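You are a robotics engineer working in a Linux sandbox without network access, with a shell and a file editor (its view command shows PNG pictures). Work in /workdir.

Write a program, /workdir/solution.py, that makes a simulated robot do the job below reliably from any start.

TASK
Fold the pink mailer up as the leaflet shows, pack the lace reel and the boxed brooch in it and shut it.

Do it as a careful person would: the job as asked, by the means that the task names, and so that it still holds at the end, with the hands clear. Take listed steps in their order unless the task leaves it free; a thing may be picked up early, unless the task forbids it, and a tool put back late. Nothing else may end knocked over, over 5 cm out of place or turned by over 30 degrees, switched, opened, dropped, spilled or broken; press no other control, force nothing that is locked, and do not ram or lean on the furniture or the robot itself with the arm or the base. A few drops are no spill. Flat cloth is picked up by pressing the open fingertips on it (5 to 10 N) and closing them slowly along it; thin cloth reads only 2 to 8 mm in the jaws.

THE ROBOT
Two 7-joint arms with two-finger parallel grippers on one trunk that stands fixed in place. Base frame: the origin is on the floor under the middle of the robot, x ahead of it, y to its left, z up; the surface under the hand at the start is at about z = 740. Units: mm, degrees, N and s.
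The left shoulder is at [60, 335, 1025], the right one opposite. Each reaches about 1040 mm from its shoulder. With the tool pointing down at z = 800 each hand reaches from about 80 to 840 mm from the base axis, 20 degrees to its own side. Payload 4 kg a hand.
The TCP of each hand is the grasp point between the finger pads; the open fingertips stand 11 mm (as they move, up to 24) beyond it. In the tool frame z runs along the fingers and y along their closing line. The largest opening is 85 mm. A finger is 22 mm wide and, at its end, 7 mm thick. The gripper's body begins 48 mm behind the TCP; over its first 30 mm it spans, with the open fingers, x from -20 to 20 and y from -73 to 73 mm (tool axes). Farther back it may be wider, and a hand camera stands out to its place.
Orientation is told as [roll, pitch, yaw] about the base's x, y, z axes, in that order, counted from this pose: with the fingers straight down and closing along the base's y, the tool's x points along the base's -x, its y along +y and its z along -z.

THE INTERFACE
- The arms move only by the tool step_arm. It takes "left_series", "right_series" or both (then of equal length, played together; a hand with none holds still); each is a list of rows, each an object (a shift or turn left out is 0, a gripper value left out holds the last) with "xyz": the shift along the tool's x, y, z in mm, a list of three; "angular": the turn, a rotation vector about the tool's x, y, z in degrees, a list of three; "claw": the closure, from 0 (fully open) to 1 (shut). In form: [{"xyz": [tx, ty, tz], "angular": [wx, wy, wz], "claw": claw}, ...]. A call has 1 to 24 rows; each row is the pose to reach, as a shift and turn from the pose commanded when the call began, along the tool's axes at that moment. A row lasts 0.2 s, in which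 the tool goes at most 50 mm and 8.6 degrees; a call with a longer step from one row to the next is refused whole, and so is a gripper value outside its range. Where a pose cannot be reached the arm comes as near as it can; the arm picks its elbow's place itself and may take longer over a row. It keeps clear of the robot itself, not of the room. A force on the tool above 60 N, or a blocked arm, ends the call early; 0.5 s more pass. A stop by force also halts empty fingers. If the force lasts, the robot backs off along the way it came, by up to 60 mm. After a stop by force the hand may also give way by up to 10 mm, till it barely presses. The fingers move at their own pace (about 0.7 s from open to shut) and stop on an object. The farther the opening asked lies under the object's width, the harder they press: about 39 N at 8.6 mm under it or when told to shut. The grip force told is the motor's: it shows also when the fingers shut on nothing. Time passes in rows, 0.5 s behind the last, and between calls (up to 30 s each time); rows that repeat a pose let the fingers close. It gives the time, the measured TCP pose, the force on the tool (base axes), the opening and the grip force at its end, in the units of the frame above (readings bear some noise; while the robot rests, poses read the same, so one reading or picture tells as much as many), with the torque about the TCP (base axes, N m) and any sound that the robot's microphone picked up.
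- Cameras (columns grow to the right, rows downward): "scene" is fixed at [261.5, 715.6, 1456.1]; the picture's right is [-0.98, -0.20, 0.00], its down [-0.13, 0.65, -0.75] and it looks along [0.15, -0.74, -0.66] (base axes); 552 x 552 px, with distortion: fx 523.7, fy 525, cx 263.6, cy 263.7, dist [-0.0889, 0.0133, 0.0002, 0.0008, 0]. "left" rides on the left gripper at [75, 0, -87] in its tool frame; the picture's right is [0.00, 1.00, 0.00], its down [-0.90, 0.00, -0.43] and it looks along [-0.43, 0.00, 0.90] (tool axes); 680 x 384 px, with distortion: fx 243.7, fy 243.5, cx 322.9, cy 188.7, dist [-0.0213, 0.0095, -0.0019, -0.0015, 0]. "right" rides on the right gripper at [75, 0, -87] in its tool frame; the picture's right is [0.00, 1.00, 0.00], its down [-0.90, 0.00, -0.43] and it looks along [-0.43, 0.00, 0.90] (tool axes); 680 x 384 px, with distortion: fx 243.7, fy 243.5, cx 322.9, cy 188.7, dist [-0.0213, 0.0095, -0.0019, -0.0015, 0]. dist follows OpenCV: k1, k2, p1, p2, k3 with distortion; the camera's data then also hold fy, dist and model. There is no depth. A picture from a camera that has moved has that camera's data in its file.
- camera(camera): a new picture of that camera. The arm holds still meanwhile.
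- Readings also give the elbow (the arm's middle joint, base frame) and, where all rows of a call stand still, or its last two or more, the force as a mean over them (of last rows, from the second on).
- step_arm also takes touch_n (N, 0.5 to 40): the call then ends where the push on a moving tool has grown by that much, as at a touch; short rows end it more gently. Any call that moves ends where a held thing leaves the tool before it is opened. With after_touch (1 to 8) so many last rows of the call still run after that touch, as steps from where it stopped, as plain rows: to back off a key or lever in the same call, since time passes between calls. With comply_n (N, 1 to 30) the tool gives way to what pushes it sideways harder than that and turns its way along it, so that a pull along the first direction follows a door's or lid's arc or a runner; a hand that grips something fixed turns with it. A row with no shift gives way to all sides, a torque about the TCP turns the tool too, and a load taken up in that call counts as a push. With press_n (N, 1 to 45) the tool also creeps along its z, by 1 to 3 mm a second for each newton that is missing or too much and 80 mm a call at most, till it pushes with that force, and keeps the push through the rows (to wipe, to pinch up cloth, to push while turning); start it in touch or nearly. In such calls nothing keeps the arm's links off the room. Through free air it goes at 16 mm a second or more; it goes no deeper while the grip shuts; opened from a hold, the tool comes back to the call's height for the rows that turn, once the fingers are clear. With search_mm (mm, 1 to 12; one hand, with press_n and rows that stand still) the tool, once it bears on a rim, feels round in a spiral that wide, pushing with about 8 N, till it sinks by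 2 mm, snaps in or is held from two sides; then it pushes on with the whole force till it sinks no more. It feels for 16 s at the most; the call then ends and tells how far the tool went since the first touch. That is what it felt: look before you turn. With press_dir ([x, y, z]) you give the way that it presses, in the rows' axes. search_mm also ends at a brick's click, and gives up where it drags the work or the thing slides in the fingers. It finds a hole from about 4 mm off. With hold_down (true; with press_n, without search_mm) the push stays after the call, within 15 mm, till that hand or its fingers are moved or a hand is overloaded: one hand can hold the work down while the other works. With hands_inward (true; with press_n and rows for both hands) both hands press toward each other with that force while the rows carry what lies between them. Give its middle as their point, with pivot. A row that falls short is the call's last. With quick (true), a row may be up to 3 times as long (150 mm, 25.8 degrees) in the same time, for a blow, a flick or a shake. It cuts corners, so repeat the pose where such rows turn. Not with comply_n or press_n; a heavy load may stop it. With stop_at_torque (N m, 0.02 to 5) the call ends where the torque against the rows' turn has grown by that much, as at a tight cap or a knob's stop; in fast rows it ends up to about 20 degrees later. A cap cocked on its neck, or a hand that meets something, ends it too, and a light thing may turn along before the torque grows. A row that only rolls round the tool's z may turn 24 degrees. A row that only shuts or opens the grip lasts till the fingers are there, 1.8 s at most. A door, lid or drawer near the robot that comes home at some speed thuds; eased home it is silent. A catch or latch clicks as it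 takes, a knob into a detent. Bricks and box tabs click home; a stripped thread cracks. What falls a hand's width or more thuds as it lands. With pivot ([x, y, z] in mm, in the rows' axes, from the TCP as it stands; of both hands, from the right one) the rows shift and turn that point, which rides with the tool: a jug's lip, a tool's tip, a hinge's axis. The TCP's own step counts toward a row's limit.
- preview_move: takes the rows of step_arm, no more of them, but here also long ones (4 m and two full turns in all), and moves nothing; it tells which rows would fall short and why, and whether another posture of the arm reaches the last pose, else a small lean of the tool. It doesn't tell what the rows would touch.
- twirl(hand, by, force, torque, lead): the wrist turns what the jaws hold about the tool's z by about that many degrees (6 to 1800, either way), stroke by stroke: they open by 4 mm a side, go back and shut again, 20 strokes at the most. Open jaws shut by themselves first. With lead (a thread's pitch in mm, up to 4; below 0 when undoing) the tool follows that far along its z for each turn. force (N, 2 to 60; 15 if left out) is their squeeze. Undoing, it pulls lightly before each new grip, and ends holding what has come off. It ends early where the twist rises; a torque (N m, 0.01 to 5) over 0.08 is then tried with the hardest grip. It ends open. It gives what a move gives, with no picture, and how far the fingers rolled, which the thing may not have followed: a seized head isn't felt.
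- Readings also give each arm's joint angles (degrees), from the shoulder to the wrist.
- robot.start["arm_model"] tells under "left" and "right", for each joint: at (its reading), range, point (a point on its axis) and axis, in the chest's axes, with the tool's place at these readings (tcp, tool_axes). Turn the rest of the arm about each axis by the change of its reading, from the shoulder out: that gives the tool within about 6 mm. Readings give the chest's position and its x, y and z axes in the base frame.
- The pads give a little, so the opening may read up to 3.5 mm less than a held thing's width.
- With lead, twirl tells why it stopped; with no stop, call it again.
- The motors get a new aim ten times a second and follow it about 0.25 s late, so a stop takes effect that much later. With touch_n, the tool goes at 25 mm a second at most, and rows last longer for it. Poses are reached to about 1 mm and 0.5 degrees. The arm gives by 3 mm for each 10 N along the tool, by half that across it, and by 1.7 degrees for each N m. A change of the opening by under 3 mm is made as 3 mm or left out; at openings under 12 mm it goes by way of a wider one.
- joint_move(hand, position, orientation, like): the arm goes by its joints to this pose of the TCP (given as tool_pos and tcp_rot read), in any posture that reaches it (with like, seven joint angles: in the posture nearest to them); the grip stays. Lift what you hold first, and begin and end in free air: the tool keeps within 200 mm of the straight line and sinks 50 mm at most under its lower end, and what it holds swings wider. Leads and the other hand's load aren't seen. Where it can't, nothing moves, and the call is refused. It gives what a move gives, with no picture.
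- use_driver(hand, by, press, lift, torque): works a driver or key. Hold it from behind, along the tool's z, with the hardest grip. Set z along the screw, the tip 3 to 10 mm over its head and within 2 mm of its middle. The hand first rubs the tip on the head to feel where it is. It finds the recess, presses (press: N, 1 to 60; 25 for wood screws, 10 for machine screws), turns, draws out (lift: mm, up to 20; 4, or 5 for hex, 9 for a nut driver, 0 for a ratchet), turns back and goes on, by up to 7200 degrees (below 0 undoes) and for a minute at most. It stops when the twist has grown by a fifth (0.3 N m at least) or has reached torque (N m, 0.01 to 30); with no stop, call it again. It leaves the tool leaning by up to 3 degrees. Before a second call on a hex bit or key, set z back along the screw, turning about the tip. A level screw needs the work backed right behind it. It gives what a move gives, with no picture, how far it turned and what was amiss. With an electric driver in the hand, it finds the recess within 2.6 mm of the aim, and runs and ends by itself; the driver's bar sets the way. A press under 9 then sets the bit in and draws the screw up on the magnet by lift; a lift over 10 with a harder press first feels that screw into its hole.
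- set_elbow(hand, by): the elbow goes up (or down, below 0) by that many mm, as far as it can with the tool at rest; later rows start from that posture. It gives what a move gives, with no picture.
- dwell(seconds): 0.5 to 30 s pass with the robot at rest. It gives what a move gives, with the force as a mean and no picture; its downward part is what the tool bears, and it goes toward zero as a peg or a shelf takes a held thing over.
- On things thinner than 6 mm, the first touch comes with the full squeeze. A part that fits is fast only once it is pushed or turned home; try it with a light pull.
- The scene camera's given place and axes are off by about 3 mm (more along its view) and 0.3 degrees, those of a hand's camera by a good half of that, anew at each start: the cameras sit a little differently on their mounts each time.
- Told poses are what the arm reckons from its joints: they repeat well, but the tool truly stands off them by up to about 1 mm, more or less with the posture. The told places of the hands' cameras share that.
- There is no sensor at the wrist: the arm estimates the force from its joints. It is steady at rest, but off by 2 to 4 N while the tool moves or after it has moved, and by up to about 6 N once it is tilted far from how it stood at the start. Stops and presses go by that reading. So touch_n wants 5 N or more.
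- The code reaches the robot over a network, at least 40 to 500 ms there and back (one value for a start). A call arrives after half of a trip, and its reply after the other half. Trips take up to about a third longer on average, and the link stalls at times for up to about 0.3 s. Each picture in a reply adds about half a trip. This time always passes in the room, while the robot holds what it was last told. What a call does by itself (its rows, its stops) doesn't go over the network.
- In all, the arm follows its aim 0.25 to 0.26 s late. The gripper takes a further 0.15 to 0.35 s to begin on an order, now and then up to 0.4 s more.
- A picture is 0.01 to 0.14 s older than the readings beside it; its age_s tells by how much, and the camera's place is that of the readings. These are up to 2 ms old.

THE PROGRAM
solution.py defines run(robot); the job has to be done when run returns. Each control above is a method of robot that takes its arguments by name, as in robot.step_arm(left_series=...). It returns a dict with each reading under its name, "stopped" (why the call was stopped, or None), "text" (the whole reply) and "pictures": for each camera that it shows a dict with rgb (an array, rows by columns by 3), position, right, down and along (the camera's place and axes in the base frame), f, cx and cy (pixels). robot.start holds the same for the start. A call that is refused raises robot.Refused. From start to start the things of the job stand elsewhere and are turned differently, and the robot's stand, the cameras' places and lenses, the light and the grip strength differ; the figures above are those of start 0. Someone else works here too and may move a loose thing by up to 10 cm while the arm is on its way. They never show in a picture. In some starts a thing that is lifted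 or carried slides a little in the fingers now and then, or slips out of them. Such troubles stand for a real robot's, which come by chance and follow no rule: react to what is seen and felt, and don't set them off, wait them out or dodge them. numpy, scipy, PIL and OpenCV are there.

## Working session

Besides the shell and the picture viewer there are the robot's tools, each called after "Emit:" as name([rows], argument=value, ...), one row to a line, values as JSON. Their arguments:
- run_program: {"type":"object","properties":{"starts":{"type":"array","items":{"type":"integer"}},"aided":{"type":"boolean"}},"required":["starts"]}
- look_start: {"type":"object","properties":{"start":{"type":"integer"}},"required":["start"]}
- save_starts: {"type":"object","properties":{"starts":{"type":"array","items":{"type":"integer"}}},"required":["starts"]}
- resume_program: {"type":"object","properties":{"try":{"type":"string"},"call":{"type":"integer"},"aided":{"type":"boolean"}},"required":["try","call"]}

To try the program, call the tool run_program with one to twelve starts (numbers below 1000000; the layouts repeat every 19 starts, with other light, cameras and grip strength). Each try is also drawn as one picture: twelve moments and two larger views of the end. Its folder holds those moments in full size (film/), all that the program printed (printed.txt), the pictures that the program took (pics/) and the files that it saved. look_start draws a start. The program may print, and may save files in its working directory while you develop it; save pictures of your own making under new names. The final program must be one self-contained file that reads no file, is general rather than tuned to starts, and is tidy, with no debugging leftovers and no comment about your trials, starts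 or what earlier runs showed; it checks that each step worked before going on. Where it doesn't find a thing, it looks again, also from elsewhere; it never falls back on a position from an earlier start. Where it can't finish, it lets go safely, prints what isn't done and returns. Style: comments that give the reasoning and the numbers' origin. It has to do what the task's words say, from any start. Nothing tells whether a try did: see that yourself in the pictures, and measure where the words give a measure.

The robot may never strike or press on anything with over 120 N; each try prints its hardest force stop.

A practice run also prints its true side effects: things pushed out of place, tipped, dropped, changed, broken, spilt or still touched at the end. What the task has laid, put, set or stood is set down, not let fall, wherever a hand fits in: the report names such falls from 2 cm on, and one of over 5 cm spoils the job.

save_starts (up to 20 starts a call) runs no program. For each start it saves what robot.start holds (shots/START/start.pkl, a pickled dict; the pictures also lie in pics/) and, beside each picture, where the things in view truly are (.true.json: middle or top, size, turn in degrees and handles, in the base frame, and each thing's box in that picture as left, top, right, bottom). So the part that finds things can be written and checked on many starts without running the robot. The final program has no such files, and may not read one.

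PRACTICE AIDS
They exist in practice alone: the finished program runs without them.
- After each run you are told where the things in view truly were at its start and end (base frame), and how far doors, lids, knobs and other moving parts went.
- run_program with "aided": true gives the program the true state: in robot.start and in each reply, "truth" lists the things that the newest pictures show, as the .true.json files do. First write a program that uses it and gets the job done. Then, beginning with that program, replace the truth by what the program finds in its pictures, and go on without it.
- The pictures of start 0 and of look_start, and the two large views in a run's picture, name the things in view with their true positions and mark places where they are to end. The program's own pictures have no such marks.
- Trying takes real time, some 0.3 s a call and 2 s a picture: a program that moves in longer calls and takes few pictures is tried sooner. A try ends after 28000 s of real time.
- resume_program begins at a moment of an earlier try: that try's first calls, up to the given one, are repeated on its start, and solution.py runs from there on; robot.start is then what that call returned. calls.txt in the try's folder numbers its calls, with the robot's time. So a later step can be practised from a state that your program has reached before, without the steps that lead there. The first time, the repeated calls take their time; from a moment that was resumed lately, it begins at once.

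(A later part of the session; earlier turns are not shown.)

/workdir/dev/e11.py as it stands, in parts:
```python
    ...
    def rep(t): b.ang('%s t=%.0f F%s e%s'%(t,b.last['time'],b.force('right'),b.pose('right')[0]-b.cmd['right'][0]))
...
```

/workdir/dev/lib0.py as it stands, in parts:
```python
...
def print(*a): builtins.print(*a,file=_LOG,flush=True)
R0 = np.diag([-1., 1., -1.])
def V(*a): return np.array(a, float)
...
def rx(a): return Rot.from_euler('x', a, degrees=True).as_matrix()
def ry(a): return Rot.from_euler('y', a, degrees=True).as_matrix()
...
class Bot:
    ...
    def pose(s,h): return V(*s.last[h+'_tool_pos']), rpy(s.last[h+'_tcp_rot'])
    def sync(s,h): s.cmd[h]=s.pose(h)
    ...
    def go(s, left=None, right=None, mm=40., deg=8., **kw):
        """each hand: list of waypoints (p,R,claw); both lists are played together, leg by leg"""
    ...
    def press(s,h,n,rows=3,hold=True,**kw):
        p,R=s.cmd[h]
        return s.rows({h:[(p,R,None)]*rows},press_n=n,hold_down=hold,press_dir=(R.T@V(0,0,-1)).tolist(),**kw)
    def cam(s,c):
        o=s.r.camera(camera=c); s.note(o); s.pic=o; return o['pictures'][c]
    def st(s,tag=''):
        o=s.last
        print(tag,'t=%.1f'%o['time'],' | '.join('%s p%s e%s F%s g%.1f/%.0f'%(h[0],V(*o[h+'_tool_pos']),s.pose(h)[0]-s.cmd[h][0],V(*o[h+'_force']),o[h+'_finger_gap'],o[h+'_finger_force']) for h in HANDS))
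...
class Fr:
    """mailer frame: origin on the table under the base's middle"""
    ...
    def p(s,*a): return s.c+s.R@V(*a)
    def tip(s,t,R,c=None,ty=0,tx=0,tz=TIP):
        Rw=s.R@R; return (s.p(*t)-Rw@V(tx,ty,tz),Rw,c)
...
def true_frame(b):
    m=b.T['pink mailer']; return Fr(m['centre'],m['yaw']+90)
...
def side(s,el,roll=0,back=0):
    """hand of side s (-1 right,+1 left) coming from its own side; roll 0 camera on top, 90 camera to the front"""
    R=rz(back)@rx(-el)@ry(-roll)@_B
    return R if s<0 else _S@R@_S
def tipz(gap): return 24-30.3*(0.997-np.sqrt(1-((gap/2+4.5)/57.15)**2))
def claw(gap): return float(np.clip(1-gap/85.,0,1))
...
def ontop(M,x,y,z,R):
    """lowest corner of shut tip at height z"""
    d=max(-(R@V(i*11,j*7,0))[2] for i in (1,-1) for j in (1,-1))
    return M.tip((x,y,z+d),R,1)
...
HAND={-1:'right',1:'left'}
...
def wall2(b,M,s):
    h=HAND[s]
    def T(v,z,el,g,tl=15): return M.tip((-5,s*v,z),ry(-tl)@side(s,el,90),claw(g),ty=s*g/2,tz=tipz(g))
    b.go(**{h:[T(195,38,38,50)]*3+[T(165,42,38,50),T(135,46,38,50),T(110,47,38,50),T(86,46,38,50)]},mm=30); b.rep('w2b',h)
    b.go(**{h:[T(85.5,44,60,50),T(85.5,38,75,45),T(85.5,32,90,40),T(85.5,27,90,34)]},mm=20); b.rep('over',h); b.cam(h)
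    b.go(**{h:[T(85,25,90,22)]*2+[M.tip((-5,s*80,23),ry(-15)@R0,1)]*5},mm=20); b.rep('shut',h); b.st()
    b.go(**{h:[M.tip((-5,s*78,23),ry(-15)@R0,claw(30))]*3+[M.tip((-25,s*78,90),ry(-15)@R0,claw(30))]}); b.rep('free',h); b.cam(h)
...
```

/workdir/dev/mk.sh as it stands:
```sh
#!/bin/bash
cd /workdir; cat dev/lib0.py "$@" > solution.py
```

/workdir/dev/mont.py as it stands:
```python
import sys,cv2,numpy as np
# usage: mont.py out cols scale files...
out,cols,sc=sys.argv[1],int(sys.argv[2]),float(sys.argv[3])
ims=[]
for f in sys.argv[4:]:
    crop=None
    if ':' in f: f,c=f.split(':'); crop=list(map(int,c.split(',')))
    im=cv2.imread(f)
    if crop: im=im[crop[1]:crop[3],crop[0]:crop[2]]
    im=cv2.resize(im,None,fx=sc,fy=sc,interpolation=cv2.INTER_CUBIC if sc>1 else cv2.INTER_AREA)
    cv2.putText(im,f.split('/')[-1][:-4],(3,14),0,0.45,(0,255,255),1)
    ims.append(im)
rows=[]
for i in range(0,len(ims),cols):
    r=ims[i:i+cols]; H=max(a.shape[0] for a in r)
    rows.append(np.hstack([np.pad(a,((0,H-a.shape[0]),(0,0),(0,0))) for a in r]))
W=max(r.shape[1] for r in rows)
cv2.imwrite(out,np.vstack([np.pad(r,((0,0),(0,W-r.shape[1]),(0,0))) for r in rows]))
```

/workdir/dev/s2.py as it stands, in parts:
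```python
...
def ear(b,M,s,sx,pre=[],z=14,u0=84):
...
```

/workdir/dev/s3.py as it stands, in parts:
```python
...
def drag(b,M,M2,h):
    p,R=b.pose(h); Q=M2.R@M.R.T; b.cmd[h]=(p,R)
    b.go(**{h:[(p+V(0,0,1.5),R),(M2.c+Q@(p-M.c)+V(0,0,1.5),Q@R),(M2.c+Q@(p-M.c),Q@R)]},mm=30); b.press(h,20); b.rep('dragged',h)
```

Emit:
resume_program(try="041_start0", call=3, aided=true)

```text
start 0: the program ran to its end; ended at 53 s after 22 calls; force stops 0; side effects: mailer right back ear is still touched; picture: runs/042_start0/film.png
truly, at the start (base frame, mm): pink mailer middle [376.0, -24.0, 741.0], turned -91.0 degrees; lace reel middle [366.0, 316.0, 749.0], turned -76.0 degrees; pink mailer inside top [380.0, -24.0, 743.0], turned -91.0 degrees; boxed brooch middle [427.0, -339.0, 749.0], turned 124.0 degrees; pink mailer right back ear middle [455.0, -128.0, 741.0], turned to 0.0 degrees (shut 90.0, open 0.0); pink mailer right inner wall middle [373.0, -208.0, 741.0], turned to -0.0 degrees (shut 90.0, open 0.0); pink mailer right lid wing middle [538.0, -122.0, 741.0], turned to 0.0 degrees (shut 90.0, open 0.0); pink mailer right wall top middle [373.0, -174.0, 741.0], turned to -0.0 degrees (shut 90.0, open 0.0); pink mailer left inner wall middle [379.0, 160.0, 741.0], turned to -0.0 degrees (shut 90.0, open 0.0); pink mailer left wall top middle [378.0, 126.0, 741.0], turned to -0.0 degrees (shut 90.0, open 0.0); pink mailer left back ear middle [459.0, 77.0, 741.0], turned to 0.0 degrees (shut 90.0, open 0.0); pink mailer left outer wall middle [378.0, 91.0, 741.0], turned to -0.0 degrees (shut 90.0, open 0.0); pink mailer right outer wall middle [374.0, -139.0, 741.0], turned to -0.0 degrees (shut 90.0, open 0.0); pink mailer left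 lid wing middle [542.0, 68.0, 741.0], turned to 0.0 degrees (shut 90.0, open 0.0); pink mailer left front ear middle [296.0, 80.0, 741.0], turned to -0.0 degrees (shut 90.0, open 0.0); pink mailer back wall middle [459.0, -26.0, 741.0], turned to -0.0 degrees (shut 90.0, open 0.0)
truly, at the end (base frame, mm): pink mailer middle [438.0, -13.0, 742.0], turned -95.0 degrees; lace reel middle [366.0, 316.0, 749.0], turned -76.0 degrees; pink mailer inside top [442.0, -14.0, 744.0], turned -95.0 degrees; boxed brooch middle [427.0, -339.0, 749.0], turned 124.0 degrees; pink mailer right back ear middle [498.0, -121.0, 767.0], turned to -11.7 degrees (shut 90.0, open 0.0); pink mailer right lid wing middle [529.0, -117.0, 844.0], turned to 0.1 degrees (shut 90.0, open 0.0); pink mailer right outer wall middle [429.0, -128.0, 742.0], turned to 1.3 degrees (shut 90.0, open 0.0); pink mailer right wall top middle [426.0, -163.0, 742.0], turned to 0.0 degrees (shut 90.0, open 0.0); pink mailer back wall middle [503.0, -19.0, 771.0], turned to 65.4 degrees (shut 90.0, open 0.0); pink mailer lid middle [537.0, -22.0, 845.0], turned to -0.2 degrees (shut 90.0, open 0.0); pink mailer right inner wall middle [423.0, -197.0, 743.0], turned to 0.0 degrees (shut 90.0, open 0.0); pink mailer right front ear middle [365.0, -105.0, 772.0], turned to -42.1 degrees (shut 90.0, open 0.0); pink mailer left front ear middle [381.0, 88.0, 774.0], turned to -42.1 degrees (shut 90.0, open 0.0); pink mailer front wall middle [388.0, -9.0, 773.0], turned to 92.0 degrees (shut 90.0, open 0.0); pink mailer tuck flap middle [569.0, -26.0, 915.0], turned to -0.0 degrees (shut 90.0, open 0.0); pink mailer left inner wall middle [453.0, 170.0, 744.0], turned to 0.0 degrees (shut 90.0, open 0.0)
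truly, parts that move: pink mailer right back ear turns from 90 (shut) to 0 (open) degrees: 0 at the start, -11.8 to 0.2 on the way, -11.7 at the end; pink mailer right inner wall turns from 90 (shut) to 0 (open) degrees: -0 at the start, -0 to -0 on the way, 0 at the end; pink mailer right lid wing turns from 90 (shut) to 0 (open) degrees: 0 at the start, 0 to 0.1 on the way, 0.1 at the end; pink mailer right wall top turns from 90 (shut) to 0 (open) degrees: -0 at the start, -0 to -0 on the way, 0 at the end; pink mailer left inner wall turns from 90 (shut) to 0 (open) degrees: -0 at the start, -0 to -0 on the way, 0 at the end; pink mailer left wall top turns from 90 (shut) to 0 (open) degrees: -0 at the start, -0 to -0 on the way, 0 at the end; pink mailer left back ear turns from 90 (shut) to 0 (open) degrees: 0 at the start, 0 to 0.2 on the way, 0.2 at the end; pink mailer left outer wall turns from 90 (shut) to 0 (open) degrees: -0 at the start, -0 to 0.7 on the way, 0.3 at the end
```

```bash
cd /workdir; dev/L
```

```text
/workdir/runs/042_start0
hold t=11 F[-0.2 -0.2  2.1] e[-0.3 -0.2  0.1] [318.0, -20.0, 742.0] -88.0 0 
32 t=14 F[-4.6  0.1  1.4] e[-1.5 -0.9  0.7] [326.0, -20.0, 767.0] -87.0 29 bw=29 fw=8 low=1
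96 t=16 F[-2.6 -0.6  2.1] e[-0.  -0.1 -0.6] [374.0, -18.0, 793.0] -87.0 94 bw=94 fw=5 low=1
rest t=18 F[0.3 1.3 0.7] e[-0.3 -0.9 -0.3] [333.0, -20.0, 778.0] -87.0 44 bw=43 fw=1 low=1
flat t=24 F[-0.9 -1.3  1.9] e[-0.9 -1.  -0.2] [316.0, -15.0, 741.0] -88.0 0 bw=39 fw=1
hold t=28 F[-1.6  0.2  1.4] e[-0.6 -0.1  0.3] [316.0, -16.0, 741.0] -88.0 0 bw=39 fw=1
f50 t=30 F[-6.5 -1.1  1.3] e[-2.7 -0.8  0.7] [317.0, -16.0, 741.0] -87.0 0 bw=39 fw=52
f140 t=32 F[-6.1  1.3  3.7] e[-3.2  0.2  0.6] [317.0, -16.0, 741.0] -87.0 0 bw=39 fw=136 lfe=-3 rfe=-3
f160 t=34 F[-8.5 -0.4 17.4] e[-2.9  0.4  5.8] [317.0, -16.0, 741.0] -87.0 0 bw=39 fw=161 lfe=-74 rfe=-74
held t=38 F[-8.2 -0.7 16.3] e[-2.6  0.3  5.3] [317.0, -16.0, 741.0] -87.0 0 bw=39 fw=161 lfe=-78 rfe=-78
free t=40 F[-1.   1.1 -0.4] e[-0.9 -0.5  0.1] [317.0, -16.0, 741.0] -87.0 0 bw=39 fw=92 lfe=-42 rfe=-42
  NEAR left 255
in t=45 F[-0.6  2.6  3. ] e[-0.6  0.3 -0.8] [317.0, -12.0, 741.0] -87.0 0 bw=38 fw=92 lfe=-42 rfe=-42
hold t=48 F[-1.3 -1.9 23.1] e[-2.9 -0.6  8.5] [293.0, 5.0, 743.0] -90.0 1 bw=60 fw=92 lfe=-42 rbe=-7 rfe=-42 row=2
 t=48.4 l p[308.  169.2 877.4] e[-0.2 -0.3  0. ] F[-0.1  2.2 -1.3] g0.0/30 | r p[ 370.2 -100.2  789.1] e[-2.9 -0.6  8.5] F[-1.3 -1.9 23.1] g14.8/36
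dragged t=52 F[-7.8  0.9 20.1] e[0. 0. 0.] [438.0, -13.0, 742.0] -95.0 1 bw=65 fw=92 lfe=-42 rbe=-12 rfe=-42 row=1
```

```bash
cd /workdir; grep -n "" runs/042_start0/calls.txt | tail -12; cat >> dev/s3.py <<'E'
def pinch_back(b,M,s=-1):
    h=HAND[s]; o=HAND[-s]; RH=side(-s,52,90,8)
    def P(th,v,g,dx=0): return M.tip((51.6+dx,s*v,32),ry(90-th)@side(s,21,0),claw(g),tz=tipz(g))
    b.go(**{h:[M.tip((-20,s*130,140),side(s,60,45),claw(50)),M.tip((76,s*170,90),side(s,30,-18),claw(50)),P(70,150,50,28)],o:[ontop(M,20,-s*18,20,RH),ontop(M,-24,-s*30,18,RH),ontop(M,-24,-s*30,5,RH)]}); b.press(o,20)
    b.go(**{h:[P(70,90,50,28)]}); b.rep('in',h)
    b.go(**{h:[P(74,88,50,5),P(80,76,50,-12),P(90,66,50,-21)]},mm=15); b.rep('up',h)
    b.go(**{h:[P(90,64,34,-14),P(90,64,18,-6)]+[P(90,64,0)]*5},deg=5); b.rep('hold',h); b.st(); b.cam(h)
    b.go(**{o:[(b.cmd[o][0]+V(0,-s*30,60),None),M.tip((20,-s*150,130),side(-s,45,45,8),1)]}); b.sync(o)
E
cat > dev/e27.py <<'E'
def run(robot):
    b=Bot(robot); M=true_frame(b); pinch_back(b,M); M=true_frame(b); drag(b,M,Fr((430,-20),0),'right'); b.cam('left')
    M=true_frame(b); ear(b,M,1,1,pre=[M.tip((84,170,90),side(1,28,0,-16),1)]); b.cam('left'); ear(b,M,1,-1,u0=112); b.cam('left')
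E
dev/mk.sh dev/s2.py dev/s3.py dev/e27.py
```

```text
14:14 27.9 s step_arm
15:15 30.1 s step_arm
16:16 32.0 s step_arm
17:17 33.9 s step_arm
18:18 37.7 s dwell
19:19 40.2 s step_arm
20:20 45.3 s step_arm
21:21 45.6 s camera
22:22 48.4 s step_arm
23:23 50.7 s step_arm
24:24 52.1 s step_arm
25:25 52.5 s camera
```

Emit:
resume_program(try="042_start0", call=19, aided=true)

```text
start 0: the program ran to its end; ended at 76 s after 18 calls; force stops 0; side effects: mailer back is still touched; mailer right back ear is still touched; picture: runs/043_start0/film.png
truly, at the start (base frame, mm): pink mailer middle [376.0, -24.0, 741.0], turned -91.0 degrees; lace reel middle [366.0, 316.0, 749.0], turned -76.0 degrees; pink mailer inside top [380.0, -24.0, 743.0], turned -91.0 degrees; boxed brooch middle [427.0, -339.0, 749.0], turned 124.0 degrees; pink mailer right back ear middle [455.0, -128.0, 741.0], turned to 0.0 degrees (shut 90.0, open 0.0); pink mailer right inner wall middle [373.0, -208.0, 741.0], turned to -0.0 degrees (shut 90.0, open 0.0); pink mailer right lid wing middle [538.0, -122.0, 741.0], turned to 0.0 degrees (shut 90.0, open 0.0); pink mailer right wall top middle [373.0, -174.0, 741.0], turned to -0.0 degrees (shut 90.0, open 0.0); pink mailer left inner wall middle [379.0, 160.0, 741.0], turned to -0.0 degrees (shut 90.0, open 0.0); pink mailer left wall top middle [378.0, 126.0, 741.0], turned to -0.0 degrees (shut 90.0, open 0.0); pink mailer left back ear middle [459.0, 77.0, 741.0], turned to 0.0 degrees (shut 90.0, open 0.0); pink mailer left outer wall middle [378.0, 91.0, 741.0], turned to -0.0 degrees (shut 90.0, open 0.0); pink mailer right outer wall middle [374.0, -139.0, 741.0], turned to -0.0 degrees (shut 90.0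, open 0.0); pink mailer left lid wing middle [542.0, 68.0, 741.0], turned to 0.0 degrees (shut 90.0, open 0.0); pink mailer left front ear middle [296.0, 80.0, 741.0], turned to -0.0 degrees (shut 90.0, open 0.0); pink mailer back wall middle [459.0, -26.0, 741.0], turned to -0.0 degrees (shut 90.0, open 0.0)
truly, at the end (base frame, mm): pink mailer middle [431.0, -23.0, 742.0], turned -89.0 degrees; lace reel middle [366.0, 316.0, 749.0], turned -76.0 degrees; pink mailer inside top [435.0, -23.0, 743.0], turned -89.0 degrees; boxed brooch middle [427.0, -339.0, 749.0], turned 124.0 degrees; pink mailer right back ear middle [484.0, -125.0, 772.0], turned to 0.7 degrees (shut 90.0, open 0.0); pink mailer left inner wall middle [429.0, 161.0, 743.0], turned to 0.3 degrees (shut 90.0, open 0.0); pink mailer left wall top middle [430.0, 127.0, 742.0], turned to 1.2 degrees (shut 90.0, open 0.0); pink mailer left outer wall middle [430.0, 92.0, 742.0], turned to 0.0 degrees (shut 90.0, open 0.0); pink mailer right outer wall middle [433.0, -138.0, 742.0], turned to 0.9 degrees (shut 90.0, open 0.0); pink mailer right lid wing middle [484.0, -117.0, 854.0], turned to 0.1 degrees (shut 90.0, open 0.0); pink mailer left front ear middle [396.0, 60.0, 775.0], turned to 81.1 degrees (shut 90.0, open 0.0); pink mailer right wall top middle [433.0, -172.0, 742.0], turned to 0.0 degrees (shut 90.0, open 0.0); pink mailer back wall middle [483.0, -22.0, 773.0], turned to 89.8 degrees (shut 90.0, open 0.0); pink mailer left back ear middle [460.0, 60.0, 772.0], turned to 83.1 degrees (shut 90.0, open 0.0); pink mailer right inner wall middle [434.0, -206.0, 743.0], turned to 0.0 degrees (shut 90.0, open 0.0); pink mailer lid middle [483.0, -22.0, 854.0], turned to 0.5 degrees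 (shut 90.0, open 0.0)
truly, parts that move: pink mailer right back ear turns from 90 (shut) to 0 (open) degrees: 0 at the start, 0 to 5.7 on the way, 0.7 at the end; pink mailer right inner wall turns from 90 (shut) to 0 (open) degrees: -0 at the start, -0 to -0 on the way, 0 at the end; pink mailer right lid wing turns from 90 (shut) to 0 (open) degrees: 0 at the start, 0 to 0.1 on the way, 0.1 at the end; pink mailer right wall top turns from 90 (shut) to 0 (open) degrees: -0 at the start, -0 to -0 on the way, 0 at the end; pink mailer left inner wall turns from 90 (shut) to 0 (open) degrees: -0 at the start, -0 to 0.3 on the way, 0.3 at the end; pink mailer left wall top turns from 90 (shut) to 0 (open) degrees: -0 at the start, -0 to 1.2 on the way, 1.2 at the end; pink mailer left back ear turns from 90 (shut) to 0 (open) degrees: 0 at the start, 0 to 159.2 on the way, 83.1 at the end; pink mailer left outer wall turns from 90 (shut) to 0 (open) degrees: -0 at the start, -0.5 to 0.7 on the way, 0 at the end
```

```bash
cd /workdir; dev/L; python dev/mont.py v/a.png 2 0.9 $(ls runs/043_start0/pics/*.png | tail -4)
```

```text
/workdir/runs/043_start0
in t=48 F[-1.5  1.9  2.9] e[ 0.4  0.8 -0.7] [315.0, -16.0, 741.0] -87.0 0 bw=38 fw=92 lfe=-42 rfe=-42
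up t=50 F[ 3.6 -6.   3.4] e[ 3.5 -4.1 -1.6] [316.0, -15.0, 741.0] -86.0 0 bw=82 fw=92 lfe=-42 rbe=6 rfe=-42
hold t=52 F[-0.2 -2.3  3.3] e[ 0.8 -1.  -0.4] [316.0, -15.0, 741.0] -86.0 0 bw=89 fw=92 lfe=-42 l=1 rbe=1 rfe=-42
 t=52.1 l p[292.3  28.5 763.9] e[0.3 0.4 0. ] F[-0.7  6.1 21.6] g0.0/30 | r p[ 373.9 -100.6  780.2] e[ 0.8 -1.  -0.4] F[-0.2 -2.3  3.3] g2.9/34
dragged t=59 F[-0.4  1.  19.7] e[0. 0. 0.] [430.0, -21.0, 742.0] -89.0 0 bw=90 fw=92 lfe=-42 rfe=-42
35 t=63 F[ 1.   3.1 -0.6] e[ 0.6  1.4 -0.4] [428.0, -22.0, 742.0] -88.0 0 bw=90 fw=92 lbe=25 lfe=-42 rbe=2 rfe=-42
in t=65 F[-1.3  2.9 -1.2] e[-0.3  0.5 -0.3] [430.0, -21.0, 742.0] -89.0 0 bw=90 fw=92 lbe=159 lfe=-42 rbe=1 rfe=-42
out t=67 F[-0.5  3.3 -0.9] e[-0.3  0.9  0.3] [430.0, -20.0, 742.0] -90.0 0 bw=90 fw=92 lbe=83 lfe=-42 rfe=-42
35 t=71 F[ 0.7  5.7 -0.6] e[ 0.5  1.6 -0.1] [429.0, -26.0, 742.0] -87.0 0 bw=90 fw=92 lbe=83 lfe=30 lwt=1 rbe=3 rfe=-42 row=1
in t=73 F[ 2.3  3.  -1.2] e[-0.  1.  0.] [431.0, -24.0, 742.0] -89.0 0 bw=90 fw=82 lbe=92 lfe=156 lwt=1 rbe=2 rfe=-42 row=1
out t=75 F[-0.3  3.  -1. ] e[-0.2  0.8  0. ] [431.0, -23.0, 741.0] -89.0 0 bw=90 fw=82 lbe=83 lfe=81 lwt=1 rbe=1 rfe=-42 row=1
```

View /workdir/v/a.png

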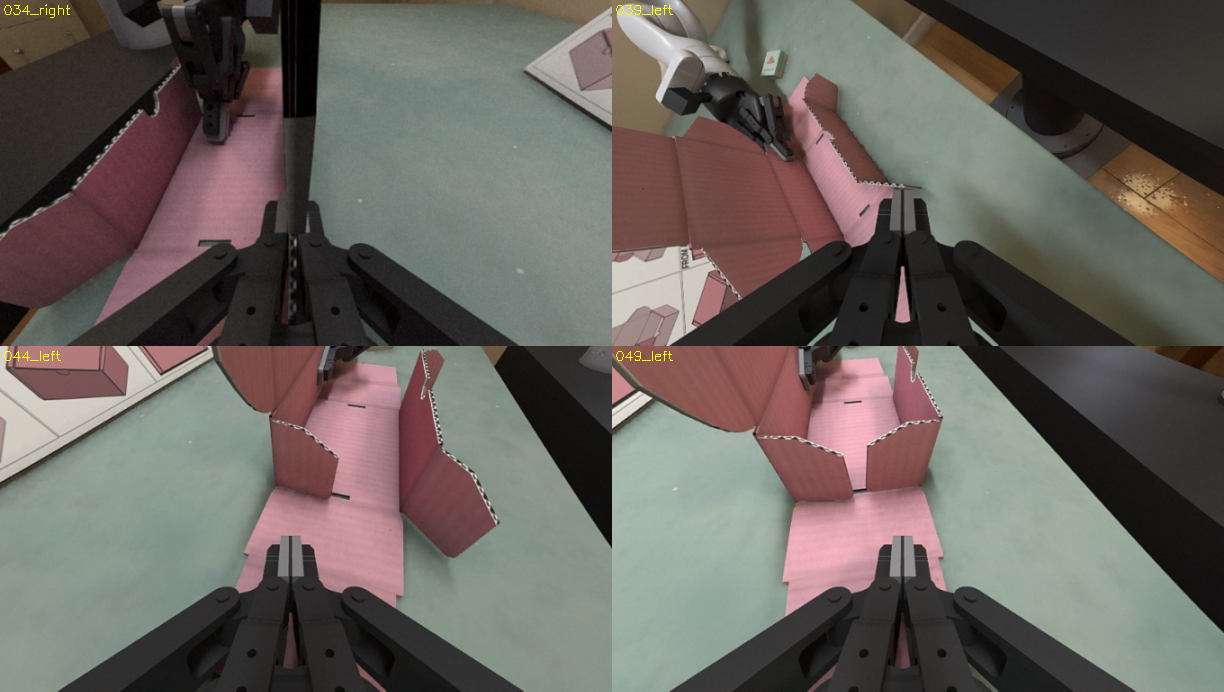

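```bash
cd /workdir; tail -3 runs/043_start0/calls.txt; cat >> dev/s3.py <<'E'
def nudge(b,M,s,sx=-1):
    h=HAND[s]; R=side(s,28,0,0); Q=lambda u,v,z=42: M.tip((sx*u,s*v,z),R,1)
    b.go(**{h:[Q(84,130),Q(84,66),Q(66,66),Q(60,66),Q(60,66)]}); b.rep('nudge',h)
    b.go(**{h:[Q(74,66),Q(74,150,45)]}); b.rep('nudged',h)
def wall0(b,M,s,pre=[],roll=7,ax=120):
    h=HAND[s]; o=HAND[-s]; p,R=b.pose(o); c=M.p(0,-s*ax,0); Q=M.R@rx(s*roll)@M.R.T
    X=lambda v,z,el=26: M.tip((-22,s*v,z),side(s,el,0),1)
    b.cmd[o]=(p,R)
    b.go(**{h:pre+[X(240,16)],o:[(p,R)]*len(pre)+[(c+Q@(p+V(0,0,1)-c),Q@R)]},deg=3); b.rep('rolled',h)
    b.go(**{h:[X(190,14)]}); b.rep('under',h); b.cam(h)
    b.go(**{o:(p,R)},deg=3); b.press(o,20); b.rep('down',h)
    def A(a,r,el,ph):
        u=V(np.cos(np.radians(a)),np.sin(np.radians(a))); n=V(np.sin(np.radians(ph)),-np.cos(np.radians(ph)))
        d=11*abs(np.cos(np.radians(ph-el)))+1.4; q=V(83.2,1.4)+r*u+d*n
        return X(q[0],q[1],el)
    b.go(**{h:[A(25,101,26,40)]},mm=20); b.rep('25',h)
    b.go(**{h:[A(40,99,26,60),A(55,97,30,80)]},mm=20); b.rep('55',h)
    b.go(**{h:[A(70,95,35,95),A(85,93,40,110)]},mm=20); b.rep('85',h)
    b.go(**{h:[A(100,91,45,130),A(112,88,50,150)]},mm=20); b.rep('112',h)
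    b.go(**{h:[A(120,80,60,170),A(125,70,65,190)]},mm=20); b.rep('125',h); b.cam(h)
    b.go(**{h:[X(55,85,60),X(90,95,50),X(140,85,42),X(180,65,38)]}); b.rep('rest',h)
E
cat > dev/e27.py <<'E'
def run(robot):
    b=Bot(robot); M=true_frame(b); nudge(b,M,1); wall0(b,M,1,[M.tip((-22,240,50),side(1,26,0),1)]); M=true_frame(b); wall2(b,M,1)
E
dev/mk.sh dev/s2.py dev/s3.py dev/e27.py
```

```text
35 72.9 s step_arm
36 75.3 s step_arm
37 75.6 s camera
```

Emit:
resume_program(try="043_start0", call=36, aided=true)

```text
start 0: the program ran to its end; ended at 110 s after 20 calls; force stops 0; side effects: mailer back is still touched; mailer right back ear is still touched; picture: runs/044_start0/film.png
truly, at the start (base frame, mm): pink mailer middle [376.0, -24.0, 741.0], turned -91.0 degrees; lace reel middle [366.0, 316.0, 749.0], turned -76.0 degrees; pink mailer inside top [380.0, -24.0, 743.0], turned -91.0 degrees; boxed brooch middle [427.0, -339.0, 749.0], turned 124.0 degrees; pink mailer right back ear middle [455.0, -128.0, 741.0], turned to 0.0 degrees (shut 90.0, open 0.0); pink mailer right inner wall middle [373.0, -208.0, 741.0], turned to -0.0 degrees (shut 90.0, open 0.0); pink mailer right lid wing middle [538.0, -122.0, 741.0], turned to 0.0 degrees (shut 90.0, open 0.0); pink mailer right wall top middle [373.0, -174.0, 741.0], turned to -0.0 degrees (shut 90.0, open 0.0); pink mailer left inner wall middle [379.0, 160.0, 741.0], turned to -0.0 degrees (shut 90.0, open 0.0); pink mailer left wall top middle [378.0, 126.0, 741.0], turned to -0.0 degrees (shut 90.0, open 0.0); pink mailer left back ear middle [459.0, 77.0, 741.0], turned to 0.0 degrees (shut 90.0, open 0.0); pink mailer left outer wall middle [378.0, 91.0, 741.0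], turned to -0.0 degrees (shut 90.0, open 0.0); pink mailer right outer wall middle [374.0, -139.0, 741.0], turned to -0.0 degrees (shut 90.0, open 0.0); pink mailer left lid wing middle [542.0, 68.0, 741.0], turned to 0.0 degrees (shut 90.0, open 0.0); pink mailer left front ear middle [296.0, 80.0, 741.0], turned to -0.0 degrees (shut 90.0, open 0.0); pink mailer back wall middle [459.0, -26.0, 741.0], turned to -0.0 degrees (shut 90.0, open 0.0)
truly, at the end (base frame, mm): pink mailer middle [431.0, -22.0, 742.0], turned -90.0 degrees; lace reel middle [360.0, 308.0, 749.0], turned -87.0 degrees; pink mailer inside top [435.0, -22.0, 743.0], turned -90.0 degrees; pink mailer right back ear middle [484.0, -125.0, 772.0], turned to 0.3 degrees (shut 90.0, open 0.0); pink mailer right outer wall middle [432.0, -138.0, 742.0], turned to 0.7 degrees (shut 90.0, open 0.0); pink mailer right lid wing middle [483.0, -117.0, 854.0], turned to 0.1 degrees (shut 90.0, open 0.0); pink mailer left front ear middle [402.0, 61.0, 772.0], turned to 81.1 degrees (shut 90.0, open 0.0); pink mailer left lid wing middle [482.0, 73.0, 854.0], turned to 0.3 degrees (shut 90.0, open 0.0); pink mailer back wall middle [483.0, -22.0, 773.0], turned to 89.8 degrees (shut 90.0, open 0.0); pink mailer right wall top middle [432.0, -172.0, 742.0], turned to 1.2 degrees (shut 90.0, open 0.0); pink mailer left back ear middle [460.0, 60.0, 772.0], turned to 83.1 degrees (shut 90.0, open 0.0); pink mailer lid middle [483.0, -22.0, 854.0], turned to 0.5 degrees (shut 90.0, open 0.0); pink mailer front wall middle [380.0, -23.0, 773.0], turned to 90.2 degrees (shut 90.0, open 0.0); pink mailer right inner wall middle [433.0, -206.0, 743.0], turned to -0.0 degrees (shut 90.0, open 0.0); pink mailer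 right front ear middle [366.0, -120.0, 772.0], turned to -42.0 degrees (shut 90.0, open 0.0); pink mailer left outer wall middle [430.0, 93.0, 742.0], turned to 0.2 degrees (shut 90.0, open 0.0)
truly, parts that move: pink mailer right back ear turns from 90 (shut) to 0 (open) degrees: 0 at the start, 0 to 5.7 on the way, 0.3 at the end; pink mailer right inner wall turns from 90 (shut) to 0 (open) degrees: -0 at the start, -0 to -0 on the way, -0 at the end; pink mailer right lid wing turns from 90 (shut) to 0 (open) degrees: 0 at the start, 0 to 0.1 on the way, 0.1 at the end; pink mailer right wall top turns from 90 (shut) to 0 (open) degrees: -0 at the start, -0 to 1.4 on the way, 1.2 at the end; pink mailer left inner wall turns from 90 (shut) to 0 (open) degrees: -0 at the start, -0 to 66.6 on the way, 28.1 at the end; pink mailer left wall top turns from 90 (shut) to 0 (open) degrees: -0 at the start, -1.5 to 12.6 on the way, -1.5 at the end; pink mailer left back ear turns from 90 (shut) to 0 (open) degrees: 0 at the start, 0 to 159.2 on the way, 83.1 at the end; pink mailer left outer wall turns from 90 (shut) to 0 (open) degrees: -0 at the start, -0.5 to 15.7 on the way, 0.2 at the end
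```

```bash
cd /workdir; dev/L; python dev/mont.py v/a.png 2 0.9 $(ls runs/044_start0/pics/*.png | tail -4)
```

```text
/workdir/runs/044_start0
nudge t=78 F[-2.   4.3 -1.1] e[-0.5  0.3  0.3] [432.0, -22.0, 742.0] -90.0 0 bw=90 fw=93 lbe=83 lfe=81 lwt=1 rfe=-42 row=1
nudged t=79 F[ 1.4  2.2 -0.3] e[0.5 0.2 0.3] [432.0, -22.0, 742.0] -90.0 0 bw=90 fw=93 lbe=83 lfe=81 lwt=1 rfe=-42 row=1
rolled t=81 F[ 0.7  3.5 -0.7] e[ 0.4 -0.5 -0.1] [431.0, -22.0, 748.0] -89.0 4 bw=90 fw=93 lbe=83 lfe=81 lwt=1 rfe=-42 row=3 rwt=1
under t=82 F[-3.3 25.6  5.6] e[1.1 9.4 2.8] [436.0, -38.0, 741.0] -88.0 0 bw=90 fw=92 lbe=83 lfe=81 liw=14 lwt=9 rbe=3 rfe=-42 row=1 rwt=1
down t=86 F[-2.5 24.5  4.9] e[1.1 9.2 3.2] [436.0, -38.0, 741.0] -88.0 0 bw=90 fw=92 lbe=83 lfe=81 liw=14 lwt=10 rbe=3 rfe=-42 row=1 rwt=1
25 t=87 F[-1.2 14.3  8.4] e[0.1 4.2 3.9] [435.0, -34.0, 741.0] -88.0 0 bw=90 fw=92 lbe=83 lfe=81 liw=44 lwt=6 rbe=3 rfe=-42 row=1 rwt=1
55 t=89 F[-0.8  4.9 -1.9] e[ 0.3 -0.3 -0.1] [431.0, -25.0, 742.0] -89.0 0 bw=90 fw=92 lbe=83 lfe=81 liw=67 low=16 lwt=13 rbe=1 rfe=-42 row=1 rwt=1
85 t=91 F[-0.6  2.8 -1.9] e[ 0.1 -0.3  0.3] [432.0, -24.0, 742.0] -89.0 0 bw=90 fw=92 lbe=83 lfe=81 liw=35 lwt=-1 rbe=1 rfe=-42 row=1 rwt=1
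112 t=92 F[ 0.   1.8 -0.8] e[ 0.8 -0.   0.2] [432.0, -24.0, 742.0] -90.0 0 bw=90 fw=91 lbe=83 lfe=81 liw=35 lwt=-1 rfe=-42 row=1 rwt=1
125 t=94 F[-0.5  1.2 -1. ] e[ 0.5  0.2 -0.1] [432.0, -23.0, 742.0] -90.0 0 bw=90 fw=91 lbe=83 lfe=81 liw=35 lwt=-1 rfe=-42 row=1 rwt=1
rest t=97 F[ 0.1  1.1 -0.8] e[ 0.6 -0.3  0.3] [432.0, -23.0, 742.0] -90.0 0 bw=90 fw=91 lbe=83 lfe=81 liw=35 lwt=-1 rfe=-42 row=1 rwt=1
w2b t=102 F[-0.1  3.5  0.7] e[ 0.6 -0.6  0.3] [432.0, -23.0, 742.0] -90.0 0 bw=90 fw=90 lbe=86 lfe=86 liw=35 lwt=-2 rfe=-42 row=1 rwt=1
over t=104 F[-0.2  0.1  0.2] e[-0.1  0.1 -0.3] [432.0, -23.0, 742.0] -90.0 0 bw=90 fw=90 lbe=86 lfe=86 liw=35 lwt=-2 rfe=-42 row=1 rwt=1
shut t=107 F[-1.2 -0.7  1.5] e[-0.1 -0.1  0.3] [431.0, -23.0, 742.0] -90.0 0 bw=90 fw=90 lbe=91 lfe=91 liw=28 lwt=-2 rfe=-42 row=1 rwt=1
 t=107.2 l p[420.7  56.9 786.5] e[-0.1 -0.1  0.3] F[-1.2 -0.7  1.5] g2.9/34 | r p[ 483.9 -109.9  779. ] e[-6. 14.  0.] F[ 0.7  1.1 19.1] g2.9/34
free t=109 F[-0.5  0.9 -0.3] e[ 0.4 -0.4  0.1] [431.0, -23.0, 742.0] -90.0 0 bw=90 fw=90 lbe=83 lfe=81 liw=28 lwt=-2 rfe=-42 row=1 rwt=1
```

View /workdir/v/a.png

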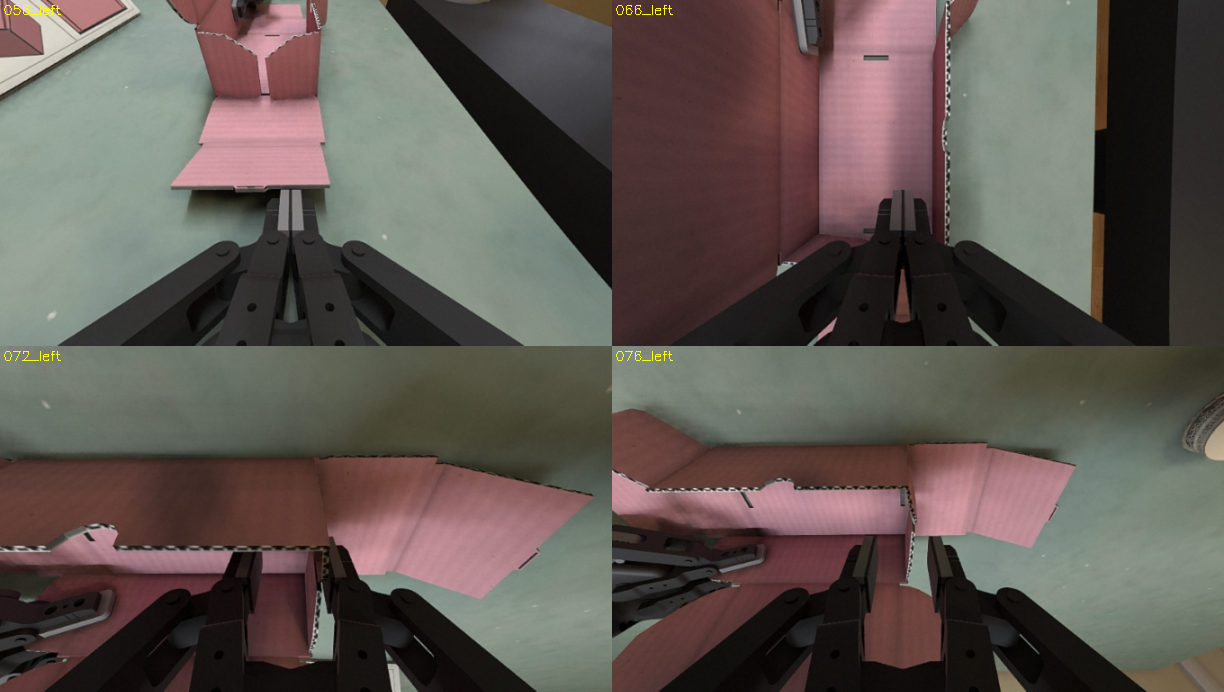

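```bash
cd /workdir; sed -n 36,40p runs/044_start0/calls.txt; python - <<'E'
s=open('dev/s3.py').read()
s=s.replace("def wall0(b,M,s,pre=[],roll=7,ax=120):","def wall0(b,M,s,pre=[],roll=9,ax=120):").replace("X=lambda v,z,el=26: M.tip((-22,s*v,z),side(s,el,0),1)","X=lambda v,z,el=33: M.tip((-22,s*v,z),side(s,el,0),1)")
s=s.replace("pre+[X(240,16)],o:[(p,R)]*len(pre)+[(c+Q@(p+V(0,0,1)-c),Q@R)]}","pre+[X(235,13)],o:[(c+Q@(p+V(0,0,9)-c),Q@R)]}").replace("X(190,14)","X(194,12)")
s=s.replace("A(25,101,26,40)","A(25,101,30,40)").replace("A(40,99,26,60)","A(40,99,28,60)")
open('dev/s3.py','w').write(s)
E
cat > dev/e27.py <<'E'
def run(robot):
    b=Bot(robot); M=true_frame(b); wall0(b,M,1,[M.tip((-22,240,50),side(1,33,0),1)]); M=true_frame(b); wall2(b,M,1)
E
dev/mk.sh dev/s2.py dev/s3.py dev/e27.py
```

```text
36 75.3 s step_arm
37 77.6 s step_arm
38 79.3 s step_arm
39 81.3 s step_arm
40 82.5 s step_arm
```

Emit:
resume_program(try="044_start0", call=38, aided=true)

```text
start 0: the program ran to its end; ended at 112 s after 19 calls; force stops 0; side effects: mailer back is still touched; mailer right back ear is still touched; picture: runs/045_start0/film.png
truly, at the start (base frame, mm): pink mailer middle [376.0, -24.0, 741.0], turned -91.0 degrees; lace reel middle [366.0, 316.0, 749.0], turned -76.0 degrees; pink mailer inside top [380.0, -24.0, 743.0], turned -91.0 degrees; boxed brooch middle [427.0, -339.0, 749.0], turned 124.0 degrees; pink mailer right back ear middle [455.0, -128.0, 741.0], turned to 0.0 degrees (shut 90.0, open 0.0); pink mailer right inner wall middle [373.0, -208.0, 741.0], turned to -0.0 degrees (shut 90.0, open 0.0); pink mailer right lid wing middle [538.0, -122.0, 741.0], turned to 0.0 degrees (shut 90.0, open 0.0); pink mailer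 right wall top middle [373.0, -174.0, 741.0], turned to -0.0 degrees (shut 90.0, open 0.0); pink mailer left inner wall middle [379.0, 160.0, 741.0], turned to -0.0 degrees (shut 90.0, open 0.0); pink mailer left wall top middle [378.0, 126.0, 741.0], turned to -0.0 degrees (shut 90.0, open 0.0); pink mailer left back ear middle [459.0, 77.0, 741.0], turned to 0.0 degrees (shut 90.0, open 0.0); pink mailer left outer wall middle [378.0, 91.0, 741.0], turned to -0.0 degrees (shut 90.0, open 0.0); pink mailer right outer wall middle [374.0, -139.0, 741.0], turned to -0.0 degrees (shut 90.0, open 0.0); pink mailer left lid wing middle [542.0, 68.0, 741.0], turned to 0.0 degrees (shut 90.0, open 0.0); pink mailer left front ear middle [296.0, 80.0, 741.0], turned to -0.0 degrees (shut 90.0, open 0.0); pink mailer back wall middle [459.0, -26.0, 741.0], turned to -0.0 degrees (shut 90.0, open 0.0)
truly, at the end (base frame, mm): pink mailer middle [431.0, -20.0, 742.0], turned -90.0 degrees; lace reel middle [366.0, 316.0, 749.0], turned -76.0 degrees; pink mailer inside top [435.0, -20.0, 743.0], turned -90.0 degrees; pink mailer right back ear middle [483.0, -123.0, 771.0], turned to 0.1 degrees (shut 90.0, open 0.0); pink mailer left wall top middle [431.0, 60.0, 805.0], turned to 78.5 degrees (shut 90.0, open 0.0); pink mailer right outer wall middle [431.0, -135.0, 742.0], turned to 0.8 degrees (shut 90.0, open 0.0); pink mailer right lid wing middle [483.0, -115.0, 854.0], turned to 0.1 degrees (shut 90.0, open 0.0); pink mailer left front ear middle [399.0, 60.0, 773.0], turned to 89.4 degrees (shut 90.0, open 0.0); pink mailer left inner wall middle [431.0, 56.0, 775.0], turned to 100.8 degrees (shut 90.0, open 0.0); pink mailer left outer wall middle [431.0, 63.0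, 773.0], turned to 89.7 degrees (shut 90.0, open 0.0); pink mailer left lid wing middle [482.0, 75.0, 854.0], turned to 0.3 degrees (shut 90.0, open 0.0); pink mailer right wall top middle [431.0, -170.0, 742.0], turned to 1.2 degrees (shut 90.0, open 0.0); pink mailer back wall middle [482.0, -20.0, 773.0], turned to 89.8 degrees (shut 90.0, open 0.0); pink mailer front wall middle [377.0, -21.0, 773.0], turned to 85.8 degrees (shut 90.0, open 0.0); pink mailer right inner wall middle [431.0, -204.0, 744.0], turned to 1.3 degrees (shut 90.0, open 0.0); pink mailer lid middle [482.0, -20.0, 854.0], turned to 0.5 degrees (shut 90.0, open 0.0)
truly, parts that move: pink mailer right back ear turns from 90 (shut) to 0 (open) degrees: 0 at the start, 0 to 1 on the way, 0.1 at the end; pink mailer right inner wall turns from 90 (shut) to 0 (open) degrees: -0 at the start, -0 to 1.9 on the way, 1.3 at the end; pink mailer right lid wing turns from 90 (shut) to 0 (open) degrees: 0 at the start, 0 to 0.1 on the way, 0.1 at the end; pink mailer right wall top turns from 90 (shut) to 0 (open) degrees: -0 at the start, -0 to 3.6 on the way, 1.2 at the end; pink mailer left inner wall turns from 90 (shut) to 0 (open) degrees: -0 at the start, -0 to 110.2 on the way, 100.8 at the end; pink mailer left wall top turns from 90 (shut) to 0 (open) degrees: -0 at the start, -0 to 98.4 on the way, 78.5 at the end; pink mailer left back ear turns from 90 (shut) to 0 (open) degrees: 0 at the start, 0 to 90 on the way, 89.5 at the end; pink mailer left outer wall turns from 90 (shut) to 0 (open) degrees: -0 at the start, -0 to 90.4 on the way, 89.7 at the end
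```

```bash
cd /workdir; dev/L; python dev/mont.py v/a.png 2 0.9 $(ls runs/045_start0/pics/*.png | tail -4)
```

```text
/workdir/runs/045_start0
rolled t=81 F[ 0.   3.6 -0.9] e[-0.3 -0.2  0. ] [431.0, -24.0, 760.0] -90.0 8 bw=89 fw=93 lfe=81 lwt=1 rfe=-42 riw=2 row=3 rwt=4
under t=82 F[ 0.1  3.6 -1. ] e[-0.5  0.2 -0.1] [431.0, -24.0, 760.0] -90.0 8 bw=89 fw=93 lfe=81 lwt=1 rfe=-42 riw=2 row=3 rwt=4
down t=86 F[-0.4  3.4 -0.3] e[-0.5 -0.5 -0.1] [430.0, -22.0, 742.0] -89.0 0 bw=90 fw=93 lfe=81 liw=5 low=10 lwt=6 rfe=-42 riw=1 row=1 rwt=1
25 t=87 F[ 0.   4.2 -2.7] e[-0.2  0.  -0.3] [430.0, -22.0, 742.0] -89.0 0 bw=90 fw=93 lfe=81 liw=7 low=20 lwt=8 rfe=-42 riw=1 row=1 rwt=1
55 t=88 F[ 0.8  4.  -1.9] e[ 0.3 -0.6  0. ] [430.0, -21.0, 742.0] -89.0 0 bw=89 fw=93 lbe=86 lfe=84 liw=6 low=52 lwt=7 rbe=1 rfe=-42 riw=1 row=1 rwt=1
85 t=90 F[-0.1  3.4  0. ] e[0.4 0.5 0.3] [430.0, -21.0, 742.0] -89.0 0 bw=90 fw=93 lbe=89 lfe=89 liw=5 low=84 lwt=6 rbe=1 rfe=-42 riw=1 row=1 rwt=1
112 t=92 F[-0.5  4.7  1.3] e[0.5 0.3 1.1] [430.0, -22.0, 741.0] -89.0 0 bw=90 fw=93 lbe=90 lfe=90 liw=10 low=90 lwt=51 rbe=1 rfe=-42 riw=1 row=1 rwt=1
125 t=93 F[0.7 1.1 2.7] e[-0.2  0.   0.1] [430.0, -22.0, 741.0] -89.0 0 bw=90 fw=86 lbe=90 lfe=90 liw=9 low=90 lwt=91 rbe=1 rfe=-42 riw=1 row=1 rwt=1
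rest t=96 F[ 0.6  2.6 -0.5] e[-0.1  0.1 -0.1] [430.0, -21.0, 742.0] -89.0 0 bw=90 fw=86 lbe=89 lfe=83 liw=2 low=47 lwt=46 rbe=1 rfe=-42 riw=1 row=1 rwt=1
w2b t=102 F[0.  3.7 0.1] e[0.  0.3 0. ] [430.0, -21.0, 742.0] -89.0 0 bw=90 fw=85 lbe=89 lfe=89 liw=3 low=90 lwt=61 rfe=-42 riw=1 row=1 rwt=1
  stopped: stopped in row 8 (left hand): the held thing left the tool; the commanded pose is now the 
over t=106 F[ 0.5 -0.6  1.8] e[-0.1  0.1  0.6] [431.0, -21.0, 741.0] -90.0 0 bw=90 fw=86 lbe=90 lfe=90 liw=50 low=90 lwt=98 rfe=-42 riw=1 row=1 rwt=1
shut t=108 F[-1.3  1.8  5.7] e[-0.2  0.9  2.8] [431.0, -20.0, 741.0] -90.0 0 bw=90 fw=86 lbe=90 lfe=90 liw=110 low=90 lwt=70 rfe=-42 riw=1 row=1 rwt=1
 t=108.4 l p[417.2  59.7 789. ] e[-0.2  0.9  2.8] F[-1.3  1.8  5.7] g9.6/38 | r p[ 482.8 -109.5  779.8] e[-0.1  1.  -0.2] F[-0.6  1.2 20.6] g3.1/34
free t=111 F[0.6 1.7 0.6] e[ 0.6 -0.7  0.2] [431.0, -20.0, 742.0] -90.0 0 bw=90 fw=86 lbe=90 lfe=89 liw=101 low=90 lwt=78 rfe=-42 riw=1 row=1 rwt=1
```

View /workdir/v/a.png

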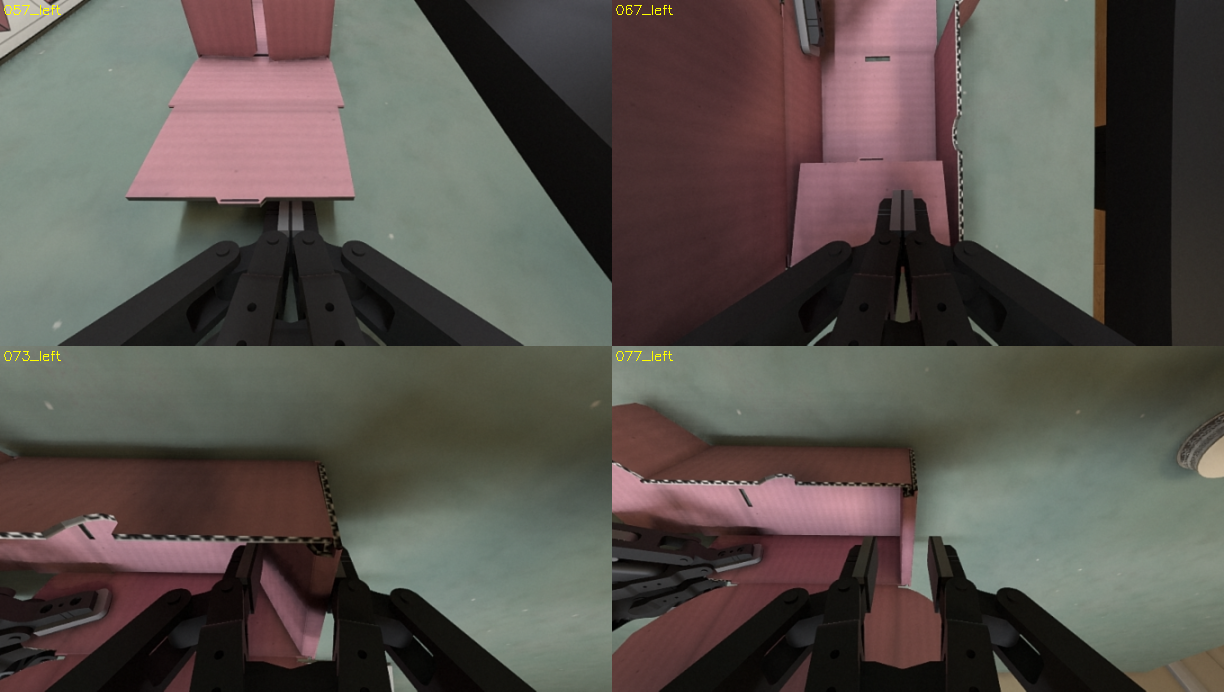

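```bash
cd /workdir; tail -8 runs/045_start0/calls.txt; cat > dev/e27.py <<'E'
def run(robot):
    b=Bot(robot); M=true_frame(b); R=ry(-15)@R0
    b.go(left=[M.tip((-10,78,95),R,1)]*3+[M.tip((0,74,72),R,1)]); print(b.last['text']); print(b.last.keys())
    for n in (6,12,20):
        b.press('left',n,rows=4,hold=False); b.rep('press',"left"); print(b.last['text'][-200:])
    b.lift('left'); b.rep('up','left')
E
dev/mk.sh dev/s2.py dev/s3.py dev/e27.py
```

```text
50 96.1 s step_arm
51 101.9 s step_arm
52 104.5 s step_arm
53 105.5 s step_arm
54 105.9 s camera
55 108.4 s step_arm
56 111.0 s step_arm
57 111.3 s camera
```

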